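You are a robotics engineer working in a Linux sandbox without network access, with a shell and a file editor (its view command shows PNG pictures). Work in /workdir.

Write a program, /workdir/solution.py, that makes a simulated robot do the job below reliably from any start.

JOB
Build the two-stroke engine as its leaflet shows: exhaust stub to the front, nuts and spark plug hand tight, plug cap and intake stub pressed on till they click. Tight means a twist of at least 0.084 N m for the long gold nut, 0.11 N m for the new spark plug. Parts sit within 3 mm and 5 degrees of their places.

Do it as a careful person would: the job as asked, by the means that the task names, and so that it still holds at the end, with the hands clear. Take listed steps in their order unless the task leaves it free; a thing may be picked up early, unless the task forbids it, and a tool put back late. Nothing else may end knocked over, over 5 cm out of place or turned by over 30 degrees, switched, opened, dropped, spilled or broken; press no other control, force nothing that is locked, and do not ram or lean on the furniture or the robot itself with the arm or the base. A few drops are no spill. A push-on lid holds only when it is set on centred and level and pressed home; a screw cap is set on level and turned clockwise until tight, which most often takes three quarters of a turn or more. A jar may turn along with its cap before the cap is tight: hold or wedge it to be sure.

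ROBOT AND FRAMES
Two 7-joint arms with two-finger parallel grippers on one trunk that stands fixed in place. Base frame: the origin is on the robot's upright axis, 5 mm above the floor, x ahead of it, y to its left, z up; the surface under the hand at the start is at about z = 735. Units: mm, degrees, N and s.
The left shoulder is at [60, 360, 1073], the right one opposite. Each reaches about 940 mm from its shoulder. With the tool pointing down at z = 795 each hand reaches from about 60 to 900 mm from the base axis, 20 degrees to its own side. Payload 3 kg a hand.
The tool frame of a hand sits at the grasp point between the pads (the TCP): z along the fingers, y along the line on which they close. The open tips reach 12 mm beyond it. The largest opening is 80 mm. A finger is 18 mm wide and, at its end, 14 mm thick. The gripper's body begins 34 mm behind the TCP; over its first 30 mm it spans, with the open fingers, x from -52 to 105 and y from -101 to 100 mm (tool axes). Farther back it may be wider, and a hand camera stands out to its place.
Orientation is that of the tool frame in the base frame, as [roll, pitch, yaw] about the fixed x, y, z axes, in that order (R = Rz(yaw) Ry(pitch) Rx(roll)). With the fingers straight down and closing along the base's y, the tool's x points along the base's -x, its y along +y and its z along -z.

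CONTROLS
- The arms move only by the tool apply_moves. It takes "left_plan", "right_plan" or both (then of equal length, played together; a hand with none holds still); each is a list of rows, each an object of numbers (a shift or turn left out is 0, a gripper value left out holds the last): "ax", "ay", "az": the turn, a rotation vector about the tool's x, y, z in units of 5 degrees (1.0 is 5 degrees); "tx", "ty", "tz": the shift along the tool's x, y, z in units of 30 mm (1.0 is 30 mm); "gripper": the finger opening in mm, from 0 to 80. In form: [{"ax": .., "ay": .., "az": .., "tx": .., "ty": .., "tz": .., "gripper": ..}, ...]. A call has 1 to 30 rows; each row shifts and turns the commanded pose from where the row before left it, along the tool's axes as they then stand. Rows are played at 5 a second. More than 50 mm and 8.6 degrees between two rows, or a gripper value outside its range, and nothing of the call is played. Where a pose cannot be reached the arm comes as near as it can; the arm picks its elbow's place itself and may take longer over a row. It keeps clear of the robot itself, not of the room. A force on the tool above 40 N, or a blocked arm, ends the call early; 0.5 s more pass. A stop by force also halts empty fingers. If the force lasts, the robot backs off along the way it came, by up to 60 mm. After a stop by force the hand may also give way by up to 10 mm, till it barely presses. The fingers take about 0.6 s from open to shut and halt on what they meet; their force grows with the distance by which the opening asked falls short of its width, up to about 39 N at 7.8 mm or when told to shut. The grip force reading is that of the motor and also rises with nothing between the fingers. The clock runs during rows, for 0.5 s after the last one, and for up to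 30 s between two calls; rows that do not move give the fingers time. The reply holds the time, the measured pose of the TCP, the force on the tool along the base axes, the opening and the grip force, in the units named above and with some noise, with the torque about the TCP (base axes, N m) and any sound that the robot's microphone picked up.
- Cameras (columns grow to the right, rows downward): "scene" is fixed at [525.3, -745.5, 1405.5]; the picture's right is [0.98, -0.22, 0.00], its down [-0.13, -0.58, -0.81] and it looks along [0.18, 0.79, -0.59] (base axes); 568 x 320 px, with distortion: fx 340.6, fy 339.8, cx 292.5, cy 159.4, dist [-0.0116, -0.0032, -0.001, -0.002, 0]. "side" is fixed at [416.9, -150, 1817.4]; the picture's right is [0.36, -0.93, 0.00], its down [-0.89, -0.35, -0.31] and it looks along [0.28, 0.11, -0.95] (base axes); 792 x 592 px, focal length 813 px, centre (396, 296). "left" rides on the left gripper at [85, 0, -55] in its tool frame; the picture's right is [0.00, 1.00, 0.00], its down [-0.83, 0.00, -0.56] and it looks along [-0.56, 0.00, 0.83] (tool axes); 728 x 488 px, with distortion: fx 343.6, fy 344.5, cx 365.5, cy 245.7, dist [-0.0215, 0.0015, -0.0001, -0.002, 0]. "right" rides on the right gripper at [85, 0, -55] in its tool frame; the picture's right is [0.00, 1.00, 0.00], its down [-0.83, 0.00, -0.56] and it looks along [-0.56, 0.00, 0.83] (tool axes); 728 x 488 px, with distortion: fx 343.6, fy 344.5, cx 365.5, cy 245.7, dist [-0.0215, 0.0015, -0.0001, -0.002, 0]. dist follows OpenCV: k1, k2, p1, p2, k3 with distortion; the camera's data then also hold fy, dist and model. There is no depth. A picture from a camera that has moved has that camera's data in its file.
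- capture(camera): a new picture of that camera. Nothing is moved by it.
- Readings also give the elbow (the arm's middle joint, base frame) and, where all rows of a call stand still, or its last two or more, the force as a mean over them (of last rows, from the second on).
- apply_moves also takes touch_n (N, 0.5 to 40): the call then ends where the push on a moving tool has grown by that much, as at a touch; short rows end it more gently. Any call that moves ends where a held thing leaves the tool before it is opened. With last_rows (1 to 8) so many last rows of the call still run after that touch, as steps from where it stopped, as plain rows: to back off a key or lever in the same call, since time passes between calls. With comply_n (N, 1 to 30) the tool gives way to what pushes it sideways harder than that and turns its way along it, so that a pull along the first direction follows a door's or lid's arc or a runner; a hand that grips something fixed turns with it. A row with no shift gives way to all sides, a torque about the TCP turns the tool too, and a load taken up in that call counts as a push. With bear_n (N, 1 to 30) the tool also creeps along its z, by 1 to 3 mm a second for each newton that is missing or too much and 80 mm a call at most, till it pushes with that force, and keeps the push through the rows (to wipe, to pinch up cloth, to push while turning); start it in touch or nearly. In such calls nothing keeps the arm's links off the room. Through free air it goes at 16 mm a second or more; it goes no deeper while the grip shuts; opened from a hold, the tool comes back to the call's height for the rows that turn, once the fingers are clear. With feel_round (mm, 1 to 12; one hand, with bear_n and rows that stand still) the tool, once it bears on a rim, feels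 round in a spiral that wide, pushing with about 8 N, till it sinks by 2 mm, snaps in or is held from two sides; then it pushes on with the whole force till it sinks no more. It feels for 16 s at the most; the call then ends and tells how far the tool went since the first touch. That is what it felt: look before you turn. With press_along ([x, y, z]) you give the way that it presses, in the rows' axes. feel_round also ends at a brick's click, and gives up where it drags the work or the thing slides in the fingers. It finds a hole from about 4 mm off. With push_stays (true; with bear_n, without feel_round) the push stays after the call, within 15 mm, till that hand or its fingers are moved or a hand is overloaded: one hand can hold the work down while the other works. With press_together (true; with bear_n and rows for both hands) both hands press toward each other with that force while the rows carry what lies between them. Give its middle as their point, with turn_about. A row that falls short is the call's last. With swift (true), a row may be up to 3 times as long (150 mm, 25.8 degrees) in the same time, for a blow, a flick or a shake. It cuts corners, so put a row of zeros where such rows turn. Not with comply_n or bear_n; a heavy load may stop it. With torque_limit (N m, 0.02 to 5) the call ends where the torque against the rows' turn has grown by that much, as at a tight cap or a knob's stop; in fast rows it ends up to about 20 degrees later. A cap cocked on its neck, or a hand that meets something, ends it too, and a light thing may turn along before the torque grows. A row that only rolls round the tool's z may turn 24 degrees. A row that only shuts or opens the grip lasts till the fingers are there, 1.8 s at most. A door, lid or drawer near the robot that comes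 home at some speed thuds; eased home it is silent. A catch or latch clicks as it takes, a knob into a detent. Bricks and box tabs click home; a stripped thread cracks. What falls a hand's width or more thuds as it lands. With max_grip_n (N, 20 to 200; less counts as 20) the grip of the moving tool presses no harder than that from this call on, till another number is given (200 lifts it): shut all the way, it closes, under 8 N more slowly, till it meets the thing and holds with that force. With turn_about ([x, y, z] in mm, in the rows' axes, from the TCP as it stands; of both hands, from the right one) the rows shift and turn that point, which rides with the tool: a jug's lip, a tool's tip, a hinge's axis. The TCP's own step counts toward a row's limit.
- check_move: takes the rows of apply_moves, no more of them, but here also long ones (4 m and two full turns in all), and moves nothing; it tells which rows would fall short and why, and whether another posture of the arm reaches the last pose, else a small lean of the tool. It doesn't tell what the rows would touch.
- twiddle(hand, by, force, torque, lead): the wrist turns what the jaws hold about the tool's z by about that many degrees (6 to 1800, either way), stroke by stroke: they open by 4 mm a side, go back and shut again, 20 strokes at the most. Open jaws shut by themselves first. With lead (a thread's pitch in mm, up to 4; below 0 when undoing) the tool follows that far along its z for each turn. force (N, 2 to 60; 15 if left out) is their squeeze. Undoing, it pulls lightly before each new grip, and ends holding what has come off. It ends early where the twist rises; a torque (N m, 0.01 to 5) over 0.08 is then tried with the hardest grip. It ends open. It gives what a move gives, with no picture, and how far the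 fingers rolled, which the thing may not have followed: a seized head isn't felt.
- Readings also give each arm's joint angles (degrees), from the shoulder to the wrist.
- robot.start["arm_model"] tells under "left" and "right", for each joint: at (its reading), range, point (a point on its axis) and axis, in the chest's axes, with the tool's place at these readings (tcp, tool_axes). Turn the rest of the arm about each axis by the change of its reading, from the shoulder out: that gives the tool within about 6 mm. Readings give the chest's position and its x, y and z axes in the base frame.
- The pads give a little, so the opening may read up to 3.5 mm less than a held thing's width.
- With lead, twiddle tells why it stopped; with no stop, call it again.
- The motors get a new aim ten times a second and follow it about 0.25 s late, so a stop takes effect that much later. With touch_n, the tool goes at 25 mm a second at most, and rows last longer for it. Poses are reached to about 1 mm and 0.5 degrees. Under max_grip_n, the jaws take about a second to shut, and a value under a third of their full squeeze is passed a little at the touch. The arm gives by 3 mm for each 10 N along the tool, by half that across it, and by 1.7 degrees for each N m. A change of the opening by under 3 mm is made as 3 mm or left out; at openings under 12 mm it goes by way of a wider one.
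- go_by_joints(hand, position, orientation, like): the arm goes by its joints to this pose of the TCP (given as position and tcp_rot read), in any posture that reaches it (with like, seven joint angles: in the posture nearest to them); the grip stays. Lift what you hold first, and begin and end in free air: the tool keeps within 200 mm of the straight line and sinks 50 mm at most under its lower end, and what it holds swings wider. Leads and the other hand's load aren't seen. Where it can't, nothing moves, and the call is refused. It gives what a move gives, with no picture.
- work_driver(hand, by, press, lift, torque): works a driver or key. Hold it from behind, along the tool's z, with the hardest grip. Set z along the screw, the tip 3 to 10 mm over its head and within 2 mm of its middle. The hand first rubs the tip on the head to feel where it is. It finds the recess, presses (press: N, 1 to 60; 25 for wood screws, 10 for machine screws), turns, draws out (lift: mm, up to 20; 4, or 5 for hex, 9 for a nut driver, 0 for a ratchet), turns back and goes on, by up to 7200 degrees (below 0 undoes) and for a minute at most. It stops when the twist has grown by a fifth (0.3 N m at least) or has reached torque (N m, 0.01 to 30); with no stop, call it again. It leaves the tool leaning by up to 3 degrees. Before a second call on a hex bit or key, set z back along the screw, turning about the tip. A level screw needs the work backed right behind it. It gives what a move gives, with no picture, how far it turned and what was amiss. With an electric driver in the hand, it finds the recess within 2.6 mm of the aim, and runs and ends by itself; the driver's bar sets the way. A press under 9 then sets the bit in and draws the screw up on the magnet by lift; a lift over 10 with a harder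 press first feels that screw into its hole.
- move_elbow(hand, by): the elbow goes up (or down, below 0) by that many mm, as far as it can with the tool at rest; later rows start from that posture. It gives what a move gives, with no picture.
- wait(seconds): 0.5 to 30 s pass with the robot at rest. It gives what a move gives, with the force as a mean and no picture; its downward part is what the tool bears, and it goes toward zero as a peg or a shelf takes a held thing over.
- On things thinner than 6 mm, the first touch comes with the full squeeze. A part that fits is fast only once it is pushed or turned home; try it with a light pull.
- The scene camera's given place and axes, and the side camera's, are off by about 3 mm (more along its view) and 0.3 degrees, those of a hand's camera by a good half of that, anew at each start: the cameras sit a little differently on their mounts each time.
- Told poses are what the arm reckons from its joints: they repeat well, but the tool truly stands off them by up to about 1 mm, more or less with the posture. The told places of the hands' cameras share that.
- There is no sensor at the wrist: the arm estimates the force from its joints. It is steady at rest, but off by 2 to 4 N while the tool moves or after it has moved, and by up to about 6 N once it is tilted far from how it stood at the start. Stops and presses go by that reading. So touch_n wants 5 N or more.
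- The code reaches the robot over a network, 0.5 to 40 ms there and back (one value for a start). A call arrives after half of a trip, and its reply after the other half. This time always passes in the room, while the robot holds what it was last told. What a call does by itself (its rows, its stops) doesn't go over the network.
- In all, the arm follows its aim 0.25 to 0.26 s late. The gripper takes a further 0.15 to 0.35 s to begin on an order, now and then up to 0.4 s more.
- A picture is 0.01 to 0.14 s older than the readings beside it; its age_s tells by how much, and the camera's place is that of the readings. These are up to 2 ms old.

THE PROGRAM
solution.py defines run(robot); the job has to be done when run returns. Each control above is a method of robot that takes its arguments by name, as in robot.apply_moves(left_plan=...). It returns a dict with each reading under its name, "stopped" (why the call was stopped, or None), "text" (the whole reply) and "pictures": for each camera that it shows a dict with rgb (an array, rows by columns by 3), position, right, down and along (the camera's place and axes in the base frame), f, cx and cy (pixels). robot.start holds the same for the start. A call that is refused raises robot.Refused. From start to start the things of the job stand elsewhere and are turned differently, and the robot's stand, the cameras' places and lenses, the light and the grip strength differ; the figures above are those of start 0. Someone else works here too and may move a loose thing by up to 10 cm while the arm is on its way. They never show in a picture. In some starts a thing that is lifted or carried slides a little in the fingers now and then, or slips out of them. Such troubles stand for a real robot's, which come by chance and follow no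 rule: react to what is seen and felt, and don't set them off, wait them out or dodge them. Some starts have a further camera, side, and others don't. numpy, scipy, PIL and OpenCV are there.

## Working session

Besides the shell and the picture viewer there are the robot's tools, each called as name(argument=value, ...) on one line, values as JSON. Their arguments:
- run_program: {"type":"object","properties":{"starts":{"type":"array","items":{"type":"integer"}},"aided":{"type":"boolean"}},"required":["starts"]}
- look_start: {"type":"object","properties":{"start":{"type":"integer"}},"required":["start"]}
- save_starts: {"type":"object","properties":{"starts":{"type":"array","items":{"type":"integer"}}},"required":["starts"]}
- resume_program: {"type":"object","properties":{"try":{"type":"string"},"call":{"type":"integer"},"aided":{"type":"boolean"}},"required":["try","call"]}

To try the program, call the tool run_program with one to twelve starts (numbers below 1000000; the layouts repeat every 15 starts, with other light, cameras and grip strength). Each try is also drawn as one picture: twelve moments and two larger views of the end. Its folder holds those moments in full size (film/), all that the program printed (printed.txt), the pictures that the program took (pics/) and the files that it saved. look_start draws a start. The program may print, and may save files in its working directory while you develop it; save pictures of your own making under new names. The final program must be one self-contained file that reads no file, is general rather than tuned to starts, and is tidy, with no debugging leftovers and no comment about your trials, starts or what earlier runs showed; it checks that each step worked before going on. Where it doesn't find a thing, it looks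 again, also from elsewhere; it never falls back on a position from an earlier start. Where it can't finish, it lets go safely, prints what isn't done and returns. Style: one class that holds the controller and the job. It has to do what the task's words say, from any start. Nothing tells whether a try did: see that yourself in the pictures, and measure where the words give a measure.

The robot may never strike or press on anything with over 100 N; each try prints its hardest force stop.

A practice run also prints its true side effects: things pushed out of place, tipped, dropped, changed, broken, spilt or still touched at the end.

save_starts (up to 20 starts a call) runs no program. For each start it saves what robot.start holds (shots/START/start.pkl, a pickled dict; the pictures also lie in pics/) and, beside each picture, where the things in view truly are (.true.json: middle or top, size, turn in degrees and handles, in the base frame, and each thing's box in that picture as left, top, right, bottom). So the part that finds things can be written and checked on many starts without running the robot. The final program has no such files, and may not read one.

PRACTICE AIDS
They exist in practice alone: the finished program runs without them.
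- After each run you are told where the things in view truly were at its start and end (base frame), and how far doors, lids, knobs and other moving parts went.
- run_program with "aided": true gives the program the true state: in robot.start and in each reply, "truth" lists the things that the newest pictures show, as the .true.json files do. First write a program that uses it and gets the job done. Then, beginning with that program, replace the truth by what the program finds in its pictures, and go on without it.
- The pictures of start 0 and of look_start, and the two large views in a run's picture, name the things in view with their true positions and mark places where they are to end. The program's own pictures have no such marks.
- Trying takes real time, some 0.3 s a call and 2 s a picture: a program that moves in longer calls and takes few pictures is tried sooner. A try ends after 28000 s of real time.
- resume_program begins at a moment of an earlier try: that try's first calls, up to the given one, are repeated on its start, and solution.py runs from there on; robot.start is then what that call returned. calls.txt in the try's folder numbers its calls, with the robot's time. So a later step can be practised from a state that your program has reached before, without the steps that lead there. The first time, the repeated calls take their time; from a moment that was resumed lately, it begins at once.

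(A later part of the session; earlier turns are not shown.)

```bash
cd /workdir && cat src/50_arms* src/60_plan*
```

```text
# -------------------------------------------------------------- controller

# How far a wrist is sent from its shoulder, its last joint from mid range, and the tool from pointing down.
USUAL, UTMOST = Record(reach=714, turn=150, tilt=63), Record(reach=717, turn=158, tilt=70)
DETOUR = 7              # the cost of setting a part down on the way, against those of awkward poses


def arm_at(model, joints):
    """At joint angles: the tool's frame, two points on the forearm's axis, and how they all move for each degree."""
    frame, points, axes = np.eye(4), [], []
    for point, axis, angle in zip(np.array(model["point"]), np.array(model["axis"]), joints - model["at"]):
        points.append(carry(frame, point))
        axes.append(frame[:3, :3] @ axis)
        frame = frame @ twist(point, axis * angle) @ twist(-point)
    frame = frame @ twist(model["tcp"], rotvec(np.transpose(model["tool_axes"])))
    forearm = np.array([points[5], points[5] + 100 * axes[4] * np.sign(axes[4] @ (points[3] - points[5]))])
    tip, wrist, back = (np.radians(np.cross(axes, place - points)).T for place in (frame[:3, 3], *forearm))
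    return frame, forearm, np.vstack([tip, np.transpose(axes), np.vstack([wrist, back]) * (np.arange(7) < 5)])


def joints_for(model, joints, target, forearm=None):
    """The joint angles that an arm comes to as its tool goes to a target, and if given its forearm near to a place."""
    weights = np.repeat([1.0, 0.0 if forearm is None else 0.03], 6)
    for _ in range(70):
        frame, now, rates = arm_at(model, joints)
        miss = np.r_[target[:3, 3] - frame[:3, 3], rotvec(target @ inverse(frame)),
                     np.zeros(6) if forearm is None else np.ravel(forearm - now)]
        step = np.linalg.pinv(rates * weights[:, None]) @ (miss * weights)
        joints = joints + step / max(1.0, np.abs(step).max() / 3)
    return joints


def cost_of(way):
    return way.cost


def easy(way):
    return way and way.cost - way.toll < 15


class Setback(Exception):
    """A step went wrong and may be tried again."""


class EngineBuilder:
    """Finds the kit, and fits its parts one by one in the leaflet's order."""

    def __init__(self, robot):
        self.robot = robot
        self.reading = robot.start
        self.aim = {hand: self.tool(hand) for hand in HANDS}
        self.things = {}
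        self.fitted, self.missing, self.colours, self.stages = [], {}, {}, {}
        self.shunned, self.sounds = [], set()
        self.hand, self.held, self.width = "right", None, 0.0
        self.bench = 740.0
        self.mounts, self.camera_in_tool, self.models, self.shoulder = {}, {}, {}, {}

    # ---- arms

    def call(self, control, **arguments):
        reply = getattr(self.robot, control)(**arguments)
        if "left_position" in reply:
            self.reading = reply
        for heard in re.findall(r"heard: (.*)", reply["text"]):
            self.sounds.update(re.findall(r"[a-z]+", heard))
        return reply

    def tool(self, hand):
        frame = twist(self.reading[hand + "_position"])
        frame[:3, :3] = Rotation.from_euler("xyz", self.reading[hand + "_tcp_rot"], degrees=True).as_matrix()
        return frame

    def gap(self, hand):
        return self.reading[hand + "_finger_gap"]

    def force(self, hand):
        return np.array(self.reading[hand + "_force"])

    def move(self, hand, *targets, speed=235.0, gap=None, rest=0, **options):
        """Take the tool through the targets at a speed in mm/s. Tells whether it ran to the end."""
        rows, here = [], self.aim[hand]
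        for target in targets:
            way, start = inverse(here) @ target, here
            count = int(np.ceil(max(norm(way[:3, 3]) * 5 / speed, norm(rotvec(way)) / 8.3, 1e-6)))
            for i in range(1, count + 1):
                there = between(start, target, i / count)
                step, here = inverse(here) @ there, there
                rows.append(dict(zip(("tx", "ty", "tz", "ax", "ay", "az"),
                                     map(float, np.r_[step[:3, 3] / 30, rotvec(step) / 5]))))
        rows += [{} for _ in range(rest)]
        if gap is not None:
            rows[0]["gripper"] = float(gap)
        self.aim[hand] = here
        for first in range(0, len(rows), 30):
            reply = self.call("apply_moves", **{hand + "_plan": rows[first:first + 30]}, **options)
            if reply["stopped"] or "out of reach" in reply["text"] or "bear_n" in options:
                self.aim[hand] = self.tool(hand)
                return False
        return True

    def settle(self, hand, target, **options):
        """Move to a target in free air, and make up for a drift of the commanded pose."""
        for _ in range(3):
            if not self.move(hand, target, rest=1, **options):
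                return False
            miss = inverse(target) @ self.tool(hand)
            if norm(miss[:3, 3]) < 1.0 and norm(rotvec(miss)) < 0.4:
                break
            self.aim[hand] = self.tool(hand)
        return True

    def set_gap(self, hand, gap, **options):
        self.move(hand, rest=1, gap=gap, **options)
        self.move(hand, rest=1)

    def posture(self, hand, frames, swivel=0.0):
        """The arm at tool poses, with its elbow up or swivelled aside by so many degrees."""
        axis, across, side = frames[..., :3, 2], frames[..., :3, 0], SIDE[hand]
        flange = frames[..., :3, 3] - 207 * axis - self.shoulder[hand]
        outward, angle = unit(flange * [1, 1, 0]), np.radians(swivel)[..., None]
        for inertia in (0, 0.6, 0.6, 0.6):
            wrist = flange - 88 * outward
            span, line = np.maximum(norm(wrist, axis=-1, keepdims=True), 100.0), unit(wrist)
            corner = np.arccos(np.minimum(1.0, (span ** 2 + 392.8 ** 2 - 326.6 ** 2) / (785.6 * span))) + 0.212
            aside = unit(np.cross(UP, line))
            aside = aside * np.cos(angle) + np.cross(line, aside) * np.sin(angle)
            along = line * np.cos(corner) + np.cross(aside, line) * np.sin(corner)
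            outward = unit(unit(np.cross(axis, np.cross(along, axis))) + inertia * outward)
        wrist, hinge = flange - 88 * outward, np.cross(outward, axis)

        def frame_of(*columns):
            frame = np.array(frames)
            frame[..., :3, :] = np.stack(columns, -1)
            return shifted(frame, self.shoulder[hand])

        turn = np.degrees(np.arctan2(dot(np.cross(outward, across), axis), -dot(outward, across)))
        return Record(wrist=frame_of(outward, -side * hinge, axis, flange),
                      forearm=frame_of(along, np.cross(along, hinge), -side * hinge, wrist),
                      span=norm(wrist, axis=-1), turn=wrap(turn + 45 * side), sideways=dot(axis, aside),
                      bend=angle_between(along, axis), roll=angle_between(hinge, aside), tilt=angle_between(axis, -UP))

    def effort(self, hand, arm, limits):
        """How awkward postures are for an arm, and by how much they pass its limits."""
        cost = ((np.maximum(0.0, arm.span - 640) / 45) ** 2 + ((arm.turn - 35 * SIDE[hand]) / 110) ** 2
                + 2 * arm.sideways ** 2 + (np.maximum(0.0, 22 - arm.bend) / 7) ** 2)
        excess = (250 - arm.span, arm.span - limits.reach, np.abs(arm.turn) - limits.turn, arm.tilt - limits.tilt,
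                  8 - arm.bend, arm.roll - 115)
        return cost, np.maximum(0.0, excess).sum(0)

    def strain(self, hand, frames):
        """How awkward tool poses are for an arm; infinite where they are out of its usual reach."""
        cost, excess = self.effort(hand, self.posture(hand, frames), USUAL)
        return np.where(excess > 0, np.inf, cost)

    def within_reach(self, hand, frames):
        """The poses, drawn toward the shoulder as far as the arm needs."""
        for _ in range(4):
            wrist = self.posture(hand, frames).forearm[..., :3, 3] - self.shoulder[hand]
            excess = np.maximum(0.0, norm(wrist, axis=-1, keepdims=True) - UTMOST.reach)
            frames = shifted(frames, -unit(wrist * [1, 1, 0]) * excess)
        return frames

    def set_posture(self, hand, target, swivel, tolerance):
        """With the tool at rest, give the arm the posture from which its forearm comes to a target as planned."""
        model, reading = self.models[hand], self.reading
        joints = np.array(reading[hand + "_joint angles"], float)
        here = arm_at(model, joints)[0]
        to_model = here @ inverse(self.tool(hand))
        joints = joints_for(model, joints, to_model @ target)
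        planned = carry(to_model @ self.posture(hand, target, swivel).forearm, [(0, 0, 0), (-100, 0, 0)])
        if norm(arm_at(model, joints)[1] - planned, axis=1).max() < tolerance:
            return
        joints = joints_for(model, joints_for(model, joints, to_model @ target, planned), here)
        if np.abs(joints - np.clip(joints, *np.sort(model["range"]).T)).max() < 5:
            with suppress(self.robot.Refused):
                self.call("go_by_joints", hand=hand, position=reading[hand + "_position"],
                          orientation=reading[hand + "_tcp_rot"], like=joints.tolist())
            self.aim[hand] = self.tool(hand)

    def terrain(self, but=None, more=()):
        standing = [thing for name, thing in self.things.items() if name != but and not thing.held]
        return terrain_of([*standing, *more], self.bench)

    def overlaps(self, terrain, hand, frames, gaps, margins, swivel=0.0):
        """How far tool poses have to rise till the fingers, the palm and the arm clear all things by their margins."""
        fingers, palm, arm = map(terrain, np.add(margins, (0, PALM_DEPTH, ARM_DEPTH)).tolist())
        posture = self.posture(hand, frames, swivel)
        jaws = np.vstack([fingers_at(max(round(gap), 14)).skin for gap in gaps])
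        links = (frames, FLANGES[hand]), (posture.wrist, WRIST), (posture.forearm, FOREARM)
        return np.array([depth_in(fingers, frames, jaws) + 0.7,
                         depth_in(palm, frames, PALM) + PALM_DEPTH + 2.5,
                         np.max([depth_in(arm, *link) for link in links], 0) + ARM_DEPTH + min(margins[2], NEAR)])

    def lift_needed(self, terrain, hand, frames, gaps, margins=LEAST, swivel=0.0):
        return self.overlaps(terrain, hand, frames, gaps, margins, swivel).max(0)

    def track(self, terrain, start, target):
        """The corners of a way that carries a load over other things as little as can be, and climbs in the open."""
        in_front = carry(self.things["crankcase"].frame, list(product(range(-240, 281, 40), (-130, -170, -210), [0])))
        corners, exposure = np.vstack([start, in_front[in_front[:, 0] > 430]]), 0.0
        for end, (margin, weight) in product((start, target), ((WIDE, 10), (FAR, 1))):
            under = 3 + weight * np.sqrt(np.abs(height_at(terrain(margin), np.linspace(end, corners, 40)) - self.bench))
            exposure += norm((corners - end)[:, :2], axis=1) * under.mean(0) + abs(target - start)[2] / 2 * under[-1]
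        corner = corners[exposure.argmin(), :2]
        return np.array([start, (*corner, start[2]), (*corner, target[2]), target])

    def route(self, terrain, hand, start, target, gap, load):
        """Poses that lead up, over all things and down to a target, turning the way that the wrist allows."""
        headings = [np.degrees(np.arctan2(-end[0, 1], end[1, 1])) for end in (start, target)]
        wanted = self.posture(hand, target).turn - SIDE[hand] * (self.reading[hand + "_joint angles"][6] + 45)
        turn = wanted + wrap(headings[1] - headings[0] - wanted)
        ends, last = (start[:3, 3], target[:3, 3]), pose(yaw=-turn) @ target
        corners = self.track(terrain, *ends) if load else np.array(ends)
        along = np.r_[0, np.cumsum(norm(np.diff(corners, axis=0), axis=1))]
        legs = 1 + int(max(np.hypot(turn, norm(rotvec(inverse(start) @ last))) / 8, along[-1] / 42))
        shares = np.linspace(0, 1, 3 * legs + 1)
        frames = np.array([pose(yaw=turn * share) @ between(start, last, share) for share in shares])
        frames[:, :3, 3] = np.transpose([np.interp(shares * along[-1], along, column) for column in corners.T])
        frames = self.within_reach(hand, frames)
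        lifts = self.lift_needed(terrain, hand, frames, (gap, gap / 3), AMPLE) + 14
        if load:
            lifts = np.maximum(lifts, depth_in(terrain(WIDE), frames @ load.frame, load.model.skin) + 12)
        heights = np.maximum(frames[:, 2, 3] + np.maximum(lifts, 0), self.bench + 95)
        heights = np.minimum(np.maximum.accumulate(heights), np.maximum.accumulate(heights[::-1])[::-1])
        lifts = maximum_filter1d(heights - frames[:, 2, 3], 7)[::3]
        return self.within_reach(hand, raised(frames[::3], lifts))

    def travel(self, hand, target, gap=None, load=None, descent=0.0, swivel=0.0):
        """Go to a pose, keeping the arm and its load well clear, ready for a descent. Tells whether it got there."""
        start = self.aim[hand] = self.tool(hand)
        terrain, bottom = self.terrain(), raised(target, -descent)
        route = self.route(terrain, hand, start, target, max(gap or 0.0, self.gap(hand)), load)
        if route[0][2, 3] > start[2, 3] + 5 and not self.move(hand, route[0], speed=150):
            return False
        self.set_posture(hand, self.tool(hand), 0.0, 30)
        if not self.move(hand, *route, gap=gap, speed=120 if load else 235):
            return False
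        close = self.overlaps(terrain, hand, bottom, [0], AMPLE, swivel)[2] > -15
        self.set_posture(hand, bottom, swivel, 3 if close else 40)
        self.aim[hand] = self.tool(hand)
        return self.move(hand, route[-1], target, speed=100, rest=1)

    def park(self, hand):
        spot = pose(400, 520 * SIDE[hand], self.bench + 440, 15 * SIDE[hand]) @ DOWN
        if norm(self.tool(hand)[:3, 3] - spot[:3, 3]) > 30:
            self.travel(hand, spot)

    def make_way_for(self, hand):
        self.park("left" if hand == "right" else "right")

    # ---- cameras

    def read_start(self):
        start = self.robot.start
        for hand in HANDS:
            self.mounts[hand] = guess(None, np.eye(4), [2, 2, 3, 0.25, 0.25, 0.25])
            told = make_view(start["pictures"][hand], self.mounts[hand]).told
            self.camera_in_tool[hand] = inverse(self.tool(hand)) @ told
            self.models[hand] = start["arm_model"][hand]
            self.shoulder[hand] = np.dot(self.models[hand]["point"][1], start["chest axes"]) + start["chest position"]

    def look(self, hand, picture=None):
        view = make_view(picture or self.call("capture", camera=hand)["pictures"][hand], self.mounts[hand])
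        view.tool = view.told @ inverse(self.camera_in_tool[hand])
        view.blockers = [("fingers", fingers_at(round(self.gap(hand) * 2) / 2), view.tool)]
        view.blockers += [(name, thing.model, frame_in(view, thing)) for name, thing in self.things.items()]
        return view

    # ---- planning

    def crowding(self, terrain, hand, tools, gaps):
        """How far tool poses have to rise to be clear, and a cost for how close they then still are."""
        lifts = np.maximum(0.0, self.lift_needed(terrain, hand, tools, gaps))
        near = self.overlaps(terrain, hand, raised(tools, lifts), gaps[-1:], ROOMY)
        return lifts, np.clip(near[:2].max(0), 0, 8) / 5 + 5 * (near[2] > -4)

    def best_taking(self, terrain, hand, part, frame, grip):
        """The easiest way to get a grip on a part at a frame: its cost, the part's like frame, and the tool in it."""
        likes = frame @ part.likes
        cost = self.strain(hand, raised(likes @ grip.taking, [[0], [50]])).max(0)
        likes, cost = likes[np.isfinite(cost)], cost[np.isfinite(cost)]
        if not len(likes):
            return Record(cost=np.inf)
        tools = likes @ grip.taking
        lifts, crowded = self.crowding(terrain, hand, tools, [grip.width, grip.opening])
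        bite = bite_of(carry(inverse(grip.frame), grip.zone) - lifts[:, None, None] * tools[:, None, 2, :3])
        cost = np.where(bite < 0.4, np.inf, cost + crowded + 5 * np.maximum(0, 1 - bite) + self.dislike(tools))
        best = cost.argmin()
        return Record(cost=cost[best], hand=hand, grip=grip, like=likes[best], cramped=crowded[best] >= 5,
                      low=bool(part.face and lifts[best] > 0), swivel=0.0, toll=0,
                      tool=inverse(likes[best]) @ raised(tools[best], lifts[best]))

    def dislike(self, tools):
        """A cost for tool poses that are much like those that have failed."""
        return sum(6 * (norm((tools - failed) * [25, 25, 25, 1], axis=(1, 2)) < 15) for failed in self.shunned)

    def best_setting(self, terrain, hand, goal, hold, width):
        """The easiest of a goal's frames for a part with the tool at `hold` in it, and how far it has to fall."""
        cost = self.strain(hand, raised(goal.frames @ hold, [[0], [goal.depth + 20]])).max(0)
        frames, cost = goal.frames[np.isfinite(cost)], cost[np.isfinite(cost)]
        if not len(frames):
            return Record(cost=np.inf)
        drops, crowded = self.crowding(terrain, hand, raised(frames @ hold, goal.least_drop), [width, width + 8])
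        drops += goal.least_drop
        cost = np.where(drops > goal.drop, np.inf, cost + crowded + 2 * drops / (goal.drop + 4))
        best = cost.argmin()
        return Record(cost=cost[best], frame=frames[best], drop=drops[best])

    def plan(self, name, frame, goal=None, terrain=None, grips=None):
        """The hand and grip that bring a part from a frame to a goal most easily, or None."""
        part, best = kind_of(name), Record(cost=np.inf)
        terrain = terrain or self.terrain(but=name)
        for grip, hand in product(sorted(grips or part.grips, key=cost_of), HANDS):
            if grip.cost >= best.cost:
                break
            way = self.best_taking(terrain, hand, part, frame, grip)
            way.cost += grip.cost
            if goal and way.cost < best.cost:
                way.cost += self.best_setting(terrain, hand, goal, grip.frame, grip.width).cost
            best = min(best, way, key=cost_of)
        return best if np.isfinite(best.cost) else None

    def rate_variations(self, terrain, hand, frame, grip, trials):
        """Costs of variations (pitch, roll, yaw, offset, swivel) of a grip, mostly by the room that they leave."""
        tools, aside, swivels = np.tile(np.eye(4), (len(trials), 1, 1)), trials[:, 4], trials[:, 6]
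        tools[:, :3, :3] = Rotation.from_euler("ZXY", trials[:, 2::-1] * [-1, 1, 1], degrees=True).as_matrix()
        tools = frame @ grip.spot @ DOWN @ tools @ shifted(inverse(PAD_SPOT), -trials[:, 3:6])
        arm, arriving = self.posture(hand, tools, swivels), self.posture(hand, tools)
        cost, excess = self.effort(hand, arm, UTMOST)
        excess += np.maximum(0, np.abs(arm.turn + wrap(arriving.turn - arm.turn)) - UTMOST.turn)
        bite = bite_of((carry(frame, grip.zone) - tools[:, None, :3, 3]) @ tools[:, :3, :3])
        cost = cost / 2 + norm(trials[:, [1, 3, 4, 6]] / [10, 5, 9, 35], axis=1) ** 2 + 10 * np.maximum(0, 1 - bite) ** 2
        excess += np.maximum(0, np.abs(aside * tools[:, 2, 1]) - 2.5) + 5 * (bite < 0.3)
        rough = np.maximum(0, depth_in(terrain(0), tools, np.vstack([PALM[::30], fingers_at(30).skin[::20]])))
        left, rated = np.argsort(cost / 4 + excess + rough / 3)[:1200], np.full(len(trials), np.inf)
        openings = np.minimum(80, grip.opening + 8 * np.ceil(np.abs(aside[left]) / 4))
        for opening in np.unique(openings):
            some = left[openings == opening]
            for margin, value in ROOM_VALUES.items():
                lifts = self.lift_needed(terrain, hand, tools[some], [grip.width, opening],
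                                         (TIGHT, margin, margin), swivels[some])
                if margin == 0:
                    faults = excess[some] + np.maximum(0, lifts) / 3
                    rated[some] = sum(ROOM_VALUES.values()) + np.where(faults > 0, faults + cost[some] / 4, cost[some])
                some = some[(lifts <= 0) & (excess[some] == 0)]
                rated[some] -= value
        return rated + self.dislike(tools)

    def cramped_ways(self, name, frame, terrain):
        """Ways to a part that the usual grips hardly get at, bred from very many hand poses."""
        part, ways = kind_of(name), []
        chance = np.random.default_rng(len(self.shunned))
        likes = frame @ part.half_turns
        likes = likes[likes[:, 2, 2] > likes[:, 2, 2].max() - 1]
        for hand, like, grip in product(HANDS, likes, [grip for grip in part.grips if not grip.cost]):
            limits = np.array([180 if len(part.rests) > 1 else 45, 25 if part.model.radius < 35 else 8, grip.play,
                               6, 33 if part.model.radius < 15 and grip.play > 45 else 2, 5, 65])
            best = chance.uniform(-limits, limits, (60000, 7))
            best = best[np.argsort(self.rate_variations(terrain, hand, like, grip, best))]
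            for parents, scatter in zip((60, 60, 40, 30, 20, 12, 8, 5, 3), np.geomspace(1.5, 0.2, 9)):
                steps = chance.normal(0, scatter, (720 // parents, parents, 7)) * [5, 4, 6, 2, 6, 2, 8]
                trials = np.clip(best[:parents] + np.vstack([0 * steps[:1], steps]), -limits, limits)
                rated = self.rate_variations(terrain, hand, like, grip, trials.reshape(-1, 7)).reshape(-1, parents)
                best = trials[rated.argmin(0), np.arange(parents)][np.argsort(rated.min(0))]
                if rated.min() > sum(ROOM_VALUES.values()) + 15 * scatter:
                    break
            pitch, roll, yaw, *offset, swivel = best[0]
            opening = min(80, grip.opening + 2 * abs(offset[1]))
            like, spot = (like @ pose(yaw=yaw), grip.spot) if grip.play > 45 else (like, grip.spot @ pose(yaw=yaw))
            grip = grip_at(grip.width, grip.zone, spot, opening, 0.0, pitch, roll, offset)
            ways.append(Record(cost=rated.min() + 5, hand=hand, grip=grip, like=like, cramped=True, low=False,
                               swivel=swivel, toll=0, tool=grip.taking))
        return [way for way in ways if way.cost < sum(ROOM_VALUES.values())]

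    def next_way(self, name, seat, terrain):
        """The easiest way for a part to its seat, or else to a place on the bench that helps; or None."""
        frame, best, cramped = self.things[name].frame, Record(cost=np.inf), None
        unavoidable = seat and min(grip.cost + self.best_setting(terrain, hand, seat, grip.frame, grip.width).cost
                                   for grip in kind_of(name).grips if grip.cost < 4 for hand in HANDS)
        for detour, goal in enumerate([seat] + self.way_stations(name)):
            toll = DETOUR * (detour + 2 * (detour >= self.stages.get(name, np.inf)))
            if not goal or best.cost < toll + 3:
                continue
            ways = [way for way in [self.plan(name, frame, goal, terrain)] if way]
            if detour and min([best.cost - toll] + [way.cost for way in ways]) > 8:
                cramped = self.cramped_ways(name, frame, terrain) if cramped is None else cramped
                ways += [Record(**vars(way)) for way in cramped
                         if np.isfinite(self.best_setting(terrain, way.hand, goal, way.grip.frame, way.grip.width).cost)]
            for way in ways:
                way.cost, way.detour, way.toll = way.cost + (toll or -min(unavoidable, 20)), detour, toll
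            best = min([best] + ways, key=cost_of)
        return best if np.isfinite(best.cost) else None

    def in_the_way(self, name):
        """The loose parts that keep the hands from a part."""
        loose = [other for other in SEATS if other in self.things and other not in self.fitted and other != name]
        fixed = [thing for other, thing in self.things.items() if other not in loose and other != name]
        way = self.next_way(name, None, terrain_of(fixed, self.bench))
        return [other for other in loose if way and self.lift_needed(
            terrain_of([self.things[other]], 0), way.hand, way.like @ way.tool, [way.grip.opening]) > 0]

    def seat_of(self, name):
        """The goal for a part on the engine. A gasket is let go before the palm gets between the studs."""
        part = kind_of(name)
        seat, depth = self.things[part.base].frame @ pose(*SEATS[name], part.seat), part.mouth - part.seat
        return Record(frames=seat @ part.seat_turns, depth=depth, drop=part.drop, base=part.base,
                      least_drop=max(0.0, depth - 36) if part.face else 0.0)

    def way_stations(self, name):
        """Goals on the bench, the most helpful first: upright, lying with the top toward the robot, and anyhow."""
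        part = kind_of(name)
        fallen = np.array([turn @ rests[0] @ half for rests in part.rests[1:] for turn in turns(45)
                           for half in part.half_turns]).reshape(-1, 4, 4)
        choices = turns(30), fallen[fallen[:, 0, 2] < -0.6], fallen[fallen[:, 2, 2] > -0.9], fallen
        return [self.free_spots(name, frames) for frames in choices if len(frames)]

    def free_spots(self, name, rests):
        """A goal on the bench in front of the crankcase, well away from other things."""
        room = cv2.distanceTransform(np.uint8(self.terrain(but=name)(0) < self.bench + 1), cv2.DIST_L2, 3)
        spots = carry(self.things["crankcase"].frame, list(product(range(-160, 281, 20), (-135, -160, -185), [0])))
        space = np.minimum(height_at(room, spots), kind_of(name).model.radius + 70)
        spots = spots[space > space.max() - 8]
        frames = shifted(rests, spots[::1 + len(spots) // 6, None]).reshape(-1, 4, 4)
        return Record(frames=frames, depth=0.0, drop=4.0, base=None, least_drop=0.0)
```

```bash
cd /workdir && cat src/70_handle*
```

```text
    # ---- taking and setting down

    def lose(self, name, place, reason):
        self.things.pop(name, None)
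        self.stages.pop(name, None)
        self.missing[name], self.held = place, None
        raise Setback(reason)

    def drift(self, name, view):
        """The small move from where a fixed thing is known to be to where it is by a hand's picture."""
        known = self.things[name]
        seen = guess(known.model, known.frame, [1, 1, 0.5, 0.005, 0.005, 0.3], known.names)
        fit([seen], [view], (4, 2))
        return seen.frame @ inverse(known.frame)

    def follow(self, name, views, reaches):
        """Refit a resting part to close views. It counts as missing if the last view should show it but does not."""
        known = self.things[name]
        if name in self.fitted:
            return self.drift("crankcase", views[-1]) @ known.frame
        slack = 0.7, ASLANT if known.slack[3] == ASLANT else LEVEL
        last = self.match(name, known.frame, views[-1:], reaches, *slack)
        if last.seen > len(known.model.points) / 4:
            if last.score < PRESENT and oddness_in(views[-1:], name)(carry(last.frame, last.model.skin)).mean() < 0.3:
                self.lose(name, known.frame[:3, 3], "it was no longer at its place")
            self.register(name, self.match(name, known.frame, views, reaches, *slack))
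        return self.things[name].frame

    def approach(self, name, way):
        """Bring the open fingers round a part, watching it on the way down. Gives the last picture."""
        hand, views, target, opening = way.hand, [], way.like @ way.tool, way.grip.opening
        self.things[name].frame = way.like
        self.make_way_for(hand)
        height = max(70, self.lift_needed(self.terrain(), hand, target, [opening], ROOMY, way.swivel) + 8)
        if not self.travel(hand, raised(target, height), gap=opening, descent=height, swivel=way.swivel):
            raise Setback("the hand was stopped on its way")
        terrain = self.terrain(but=name)
        for height, reaches in ((height, (10, 6, 3, 2)), (25, (10, 6, 3, 2)), (2 * way.low, (4, 2)))[not way.cramped:]:
            views.append(self.look(hand))
            target = self.follow(name, views, reaches) @ way.tool
            if self.lift_needed(terrain, hand, target, [opening - 2], (0, -2, 0), way.swivel) > 3:
                raise Setback("it was not quite where it had been seen")
            target = raised(target, height)
            self.settle(hand, target, speed=25 if easy(way) else 8, touch_n=7)
            if norm(self.tool(hand)[:3, 3] - target[:3, 3]) > 3:
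                self.shunned.append(way.like @ way.tool)
                raise Setback("the hand could not get at it")
        if way.low and not self.move(hand, raised(self.aim[hand], -4), speed=5, touch_n=5):
            self.move(hand, raised(self.aim[hand], 0.3), rest=1)
        views.append(self.look(hand))
        self.follow(name, views, (4, 2))
        return views[-1]

    def take(self, name, way):
        """Close the fingers on a part, note how it lies between them, and lift it."""
        hand, grip, part = way.hand, way.grip, kind_of(name)
        view = self.approach(name, way)
        thing = self.things[name]
        if part.face:
            self.colours[name] = colour_of(view, thing.frame, part.face, name)
        self.set_gap(hand, 0, max_grip_n=part.squeeze)
        squashed = 0.4 * grip.width if part.model is STUB else grip.width - 4
        if not squashed < self.gap(hand) < grip.width + 3:
            self.shunned.append(view.tool)
            self.set_gap(hand, min(80, max(grip.opening, self.gap(hand) + 4)))
            self.lose(name, thing.frame[:3, 3], "the fingers did not close on it")
        off = inverse(view.tool @ PAD_SPOT) @ thing.frame @ grip.taking @ PAD_SPOT
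        frame = PAD_SPOT @ twist(off[:3, 3] * [1, 0, 1], rotvec(off) * [0, 1, 0]) @ inverse(grip.frame @ PAD_SPOT)
        self.register(name, guess(part.model, frame, np.ones(6), held=True, axes=inverse(frame) @ plumb_in(view.tool)))
        self.hand, self.held, self.width = hand, name, grip.width
        self.rise(32, speed=50)
        self.check_hold()

    def rise(self, least, speed=80):
        """Lift the working hand straight up, out of all tight places."""
        aim, gap = self.aim[self.hand], self.gap(self.hand)
        lift = self.lift_needed(self.terrain(), self.hand, aim, [gap], ROOMY) + 10
        self.move(self.hand, raised(aim, max(lift, least)), speed=speed, rest=1)

    def load(self):
        """The held part, if it is still held."""
        if self.gap(self.hand) < 0.4 * self.width:
            self.lose(self.held, self.tool(self.hand)[:3, 3], "it slipped out of the fingers")
        return self.things[self.held]

    def check_hold(self):
        """See whether the held part has sunk or swung between the pads. Gives the picture."""
        known, view, part = self.load(), self.look(self.hand), kind_of(self.held)
        now, before = plumb_in(view.tool), known.frame @ known.axes
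        gasket = part.grips is GASKET_GRIPS     # the closing pads may tip it or turn it

        def trial(plumb, sink, swing, roll, spin, slack):
            frame = plumb @ twist((0, 0, sink), (roll, swing, 0)) @ inverse(plumb) @ known.frame @ pose(yaw=spin)
            thing = guess(known.model, frame, slack, known.names, held=True, axes=inverse(frame) @ plumb)
            fit([thing], [view], (10, 6, 3, 2) if gasket else (5, 3, 2))
            change = inverse(plumb) @ thing.frame @ inverse(known.frame @ pose(yaw=spin)) @ plumb
            thing.merit = (thing.score * thing.seen / (thing.seen + 10)
                           - (rotvec(change)[1] / 60) ** 2 - (change[0, 3] / slack[0] / 16) ** 2)
            return thing

        best = firm = trial(now, 0, 0, 0, 0, [0.02, 1, 0.02, 0.05, 0.05, 0.2])
        if firm.merit < 0.7:
            shares = np.linspace(0, 1, 1 + round(angle_between(now[:3, 2], before[:3, 2]) / 25))
            starts = product([between(now, before, share) for share in shares], range(-8 if gasket else -2, 11, 2),
                             range(-10, 11, 5), (0, -7, 7) if gasket else (0,), (0, 20, 40) if part.lead else (0,))
            slack = [0.5 if gasket else 0.1, 0.5, 1, 0.5, 2, 1]
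            best = max((trial(*start, slack) for start in starts), key=lambda thing: thing.merit)
        self.register(self.held, best if best.merit > firm.merit + 0.12 else firm)
        return view

    def centre(self, frame):
        """Bring the held part to a frame in small steps, till it is well centred."""
        target = frame @ inverse(self.load().frame)
        self.settle(self.hand, raised(target, 2), speed=40)
        for attempt in range(7):
            miss = target[:3, 3] - self.tool(self.hand)[:3, 3]
            if attempt and norm(miss[:2]) < 0.3 + 0.05 * attempt:
                break
            self.move(self.hand, shifted(self.aim[self.hand], miss * [0.7, 0.7, 1]), speed=15)

    def line_up(self, goal):
        """Hold the part just over its goal, going by pictures that show both. Gives the chosen setting, or None."""
        for _ in range(4):
            held = self.load()
            setting = self.best_setting(self.terrain(), self.hand, goal, inverse(held.frame), self.width)
            if not np.isfinite(setting.cost):
                break
            arrived = self.travel(self.hand, raised(setting.frame, goal.depth + 16) @ inverse(held.frame), load=held,
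                                  descent=goal.depth + 16 - setting.drop)
            view = self.check_hold()
            if not arrived or norm(rotvec(inverse(held.frame) @ self.load().frame)) > 3:
                continue
            if goal.base:
                setting.frame = self.drift(goal.base, view) @ setting.frame
            for _ in range(3):
                before = carry(self.load().frame, held.model.skin)
                self.centre(raised(setting.frame, goal.depth + 4))
                self.check_hold()
                if norm(carry(self.load().frame, held.model.skin) - before, axis=1).max() < 0.8:
                    break
            return setting
        return None

    def height_over(self, frame):
        return (self.tool(self.hand) @ self.load().frame)[2, 3] - frame[2, 3]

    def bear(self, force, *targets, **options):
        """Push straight down with a force, while the tool goes through the targets."""
        down = -self.tool(self.hand)[2, :3]
        self.move(self.hand, *targets, rest=5, bear_n=force, press_along=down.tolist(), **options)

    def lower(self, frame, heights, enough):
        """Lower the held part by stages, feeling for the way in where it catches. Tells whether it got low enough."""
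        for speed, height in zip((10, 20), heights):
            while (start := self.height_over(frame)) > height + 1:
                if self.move(self.hand, raised(self.aim[self.hand], height - start), speed=speed, touch_n=6):
                    break
                if (caught := self.height_over(frame)) > enough:
                    self.bear(9, feel_round=3)
                if self.height_over(frame) > caught - 1.5:
                    return self.height_over(frame) < enough
        return self.height_over(frame) < enough

    def press_home(self):
        """Push the held part on. Tells whether it clicked."""
        self.sounds = set()
        self.bear(30)
        if not self.sounds & CLICKS:
            self.move(self.hand, raised(self.aim[self.hand], -35), speed=12)
        return bool(self.sounds & CLICKS)

    def put(self, goal):
        """Set the held part down at a goal and leave it. Tells whether that worked; if not, it is still held."""
        part = kind_of(self.held)
        enough = max(2.0, min(goal.depth - 2.2, goal.drop + 6 if part.slides_down else 6)) if goal.base else 8.0
        for _ in range(3):
            if not (setting := self.line_up(goal)):
                break
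            last = setting.drop if part.slides_down and setting.drop > 2 else -3.0
            if self.lower(setting.frame, (max(goal.depth - 7, last), last), max(enough, last + 1.5)):
                if not (goal.base and part.pressed) or self.press_home():
                    self.leave(setting.frame)
                    return True
            self.aim[self.hand] = self.tool(self.hand)
            self.rise(goal.depth + 16 - self.height_over(setting.frame), speed=40)
            self.check_hold()
        return False

    def leave(self, frame):
        """Let go of the held part, which is to come to rest at a frame, and rise from it."""
        self.set_gap(self.hand, self.width + 8)
        self.register(self.held, guess(kind_of(self.held).model, frame, np.ones(6)))
        self.held = None
        self.rise(35)

    def set_aside(self):
        """Put the held part down on a free spot, however it is held."""
        held, tool = self.load(), self.tool(self.hand)
        spot = self.free_spots(self.held, np.eye(4)).frames[0][:3, 3]
        skin = carry(tool @ held.frame, held.model.skin)
        self.travel(self.hand, shifted(tool, spot - (*skin.mean(0)[:2], skin[:, 2].min() - 40)), load=held)
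        self.move(self.hand, raised(self.aim[self.hand], -60), speed=20, touch_n=6)
        self.leave(self.tool(self.hand) @ held.frame)
```

```bash
cd /workdir && cat src/80_job*
```

```text
    # ---- the job

    def on_guide(self, name, views):
        """The best fit of a part on its seat, with its height over that seat."""
        part, goal = kind_of(name), self.seat_of(name)
        spin = 0.01 if part.period == ROUND else 10 if part.lead else 1
        fits = [guess(part.model, raised(frame, height), [0.5, 0.5, 3, 1, 1, spin], (name,))
                for frame in goal.frames[:4 if part.lead else 1]
                for height in np.arange(-part.thread, np.clip(part.drop, 2.5, 9), 2.0)]
        for thing in fits:
            fit([thing], views, (4, 3, 2))
        best = max(fits, key=lambda thing: thing.score)
        best.height = best.frame[2, 3] - goal.frames[0][2, 3]
        return best

    def ring_shows(self, name, view):
        """Whether a gasket or washer shows on its studs: by its hue, and on the head by being darker than that."""
        part, seat, brightest = kind_of(name), self.seat_of(name).frames[0], np.inf
        if "head" in self.fitted:
            brightest = colour_of(view, raised(self.things["head"].frame, 23.7), 10.5, name).mean() - 0.3
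        colours = [colour_of(view, raised(seat, height), part.face, name) for height in range(0, part.drop // 2, 8)]
        return any(np.ptp(colour - self.colours[name]) < 0.35 and colour.mean() < brightest for colour in colours)

    def confirm(self, name):
        """Make sure by pictures that a part is on its seat. Gives its height over the seat."""
        part, seat = kind_of(name), self.seat_of(name).frames[0]
        for least in (FOUND, PRESENT):
            views = ([self.look(self.hand)] if least == FOUND
                     else self.look_at(carry(seat, part.model.middle), 170, 2, but=name))
            if not part.face and (thing := self.on_guide(name, views)).score > least and thing.seen > 24:
                height = thing.height if part.lead or thing.height > 2.5 else 0.0
                thing.frame = pose(*thing.frame[:2, 3], seat[2, 3] + height, yaw_of(thing.frame))
                self.register(name, thing)
                return thing.height
            if part.face and any(self.ring_shows(name, view) for view in views):
                self.register(name, guess(part.model, seat, np.ones(6)))
                return 0.0
        return self.lose(name, seat[:3, 3], "it is not on its seat")

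    def bring(self, name, seat=None):
        """Carry a part to its seat, or else to a better place on the bench. Tells whether it is on the seat."""
        way = self.next_way(name, seat, self.terrain(but=name))
        for other in self.in_the_way(name) if seat and not easy(way) else ():
            if not easy(way):
                self.persist(self.fetch, other, tries=3)
                way = self.next_way(name, seat, self.terrain(but=name))
        if not way:
            raise Setback("no hand can get at it")
        self.take(name, way)
        for stage, goal in list(enumerate([seat] + self.way_stations(name)))[way.detour:]:
            if self.put(goal):
                self.stages[name] = stage or np.inf
                return goal is seat
        self.set_aside()
        self.lose(name, self.tool(self.hand)[:3, 3], "it had to be put aside")

    def place(self, name):
        """Get a part onto its seat."""
        part, seat = kind_of(name), self.seat_of(name)
        if name in self.missing:
            fell_at = self.missing[name]
            if not part.pressed and fell_at is not None and norm((fell_at - seat.frames[0][:3, 3])[:2]) < 45:
                with suppress(Setback):
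                    if self.confirm(name) < 2.5 or part.slides_down:
                        return
        if name in self.missing:
            self.search(name)
        if not any(self.bring(name, seat) for _ in range(5)):
            raise Setback("it could not be brought to its seat")
        if self.confirm(name) > 2.5 and not (part.slides_down or part.pressed):
            raise Setback("it does not sit right")

    def work_in(self, name):
        """Take a dowel that has slid down its stud, and work it to the bottom of its hole."""
        seat = self.things[name].frame = self.seat_of(name).frames[0]
        way = self.plan(name, seat) or min(self.cramped_ways(name, seat, self.terrain(name)), key=cost_of, default=None)
        if not way:
            return
        self.approach(name, way)
        self.hand = way.hand
        self.set_gap(way.hand, 0, max_grip_n=200)
        spiral = [carry(pose(yaw=45 * i), (1.6 * np.sin(i * np.pi / 24), 0, 0)) for i in range(25)]
        self.bear(12, *shifted(self.aim[way.hand], spiral))
        self.set_gap(way.hand, way.grip.opening)
        self.rise(35)

    def twiddle(self, name, by, torque):
        """Turn a nut or the plug by at most so many degrees. Tells whether it got as tight as the torque."""
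        while by > 30:
            reply = self.call("twiddle", hand=self.hand, by=min(by, 1800), lead=kind_of(name).lead, torque=torque)
            self.aim[self.hand] = self.tool(self.hand)
            if "rose to the torque" in reply["text"]:
                return True
            rolled = re.search(r"fingers rolled: ([\d.]+)", reply["text"])
            by -= max(float(rolled[1]) if rolled else 0, 360)
        return False

    def screw_down(self, name):
        """Turn a nut or the plug that stands on its thread till it is tight."""
        if name in self.missing:
            self.place(name)
        part, frame = kind_of(name), self.things[name].frame
        if not (way := self.plan(name, frame, grips=part.grips[:1])):
            raise Setback("no hand can turn it")
        self.hand = way.hand
        self.make_way_for(way.hand)
        self.travel(way.hand, raised(way.like @ way.tool, 30), gap=way.grip.opening)
        seen = self.on_guide(name, [self.look(way.hand)])
        self.settle(way.hand, shifted(way.like @ way.tool, (seen.frame - frame)[:3, 3]), touch_n=7)
        snug = self.twiddle(name, 360 * float(max(seen.height + part.thread, 0) + 3) / part.lead, SNUG)
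        if snug:
            self.twiddle(name, 90, HAND_TIGHT)
        self.rise(35)
        if self.confirm(name) > 1.8 - part.thread or not snug:
            raise Setback("it is not tight")

    def clear_the_engine(self):
        """Fetch out the parts that would be out of reach once the engine stands taller."""
        tower = guess(TOWER, self.things["crankcase"].frame, np.ones(6))
        for name in list(SEATS)[list(SEATS).index("copper"):]:
            if name in self.things:
                if not self.plan(name, self.things[name].frame, terrain=self.terrain(name, [tower])):
                    with suppress(Setback):
                        self.persist(self.fetch, name, tries=3)

    def fetch(self, name):
        if name in self.missing:
            self.search(name)
        self.bring(name)

    def persist(self, step, name, tries=7):
        """Try a step on a part till it works."""
        for tries_left in reversed(range(tries)):
            try:
                return step(name)
            except Setback as trouble:
                print(f"The {kind_of(name).label}: {trouble}.")
                if not tries_left:
                    raise

    def install(self, name):
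        self.persist(self.place, name)
        if kind_of(name).lead:
            self.persist(self.screw_down, name, tries=4)
        self.fitted.append(name)
        if kind_of(name).model is DOWEL:
            with suppress(Setback):     # the barrel pushes in a dowel that the hands cannot
                self.persist(self.work_in, name, tries=3)

    def build(self):
        """Do the whole job, or as much of it as can be done, and end with the hands empty and clear."""
        troubles = Setback, self.robot.Refused
        self.read_start()
        try:
            self.survey()
            self.clear_the_engine()
            for name in SEATS:
                self.install(name)
            print("The engine is built.")
        except troubles as trouble:
            print(f"Stopped: {trouble}. Not fitted: {', '.join(name for name in SEATS if name not in self.fitted)}.")
        with suppress(*troubles):
            if self.held:
                self.set_aside()
        for hand in HANDS:
            with suppress(*troubles):
                self.park(hand)


def run(robot):
    EngineBuilder(robot).build()
```

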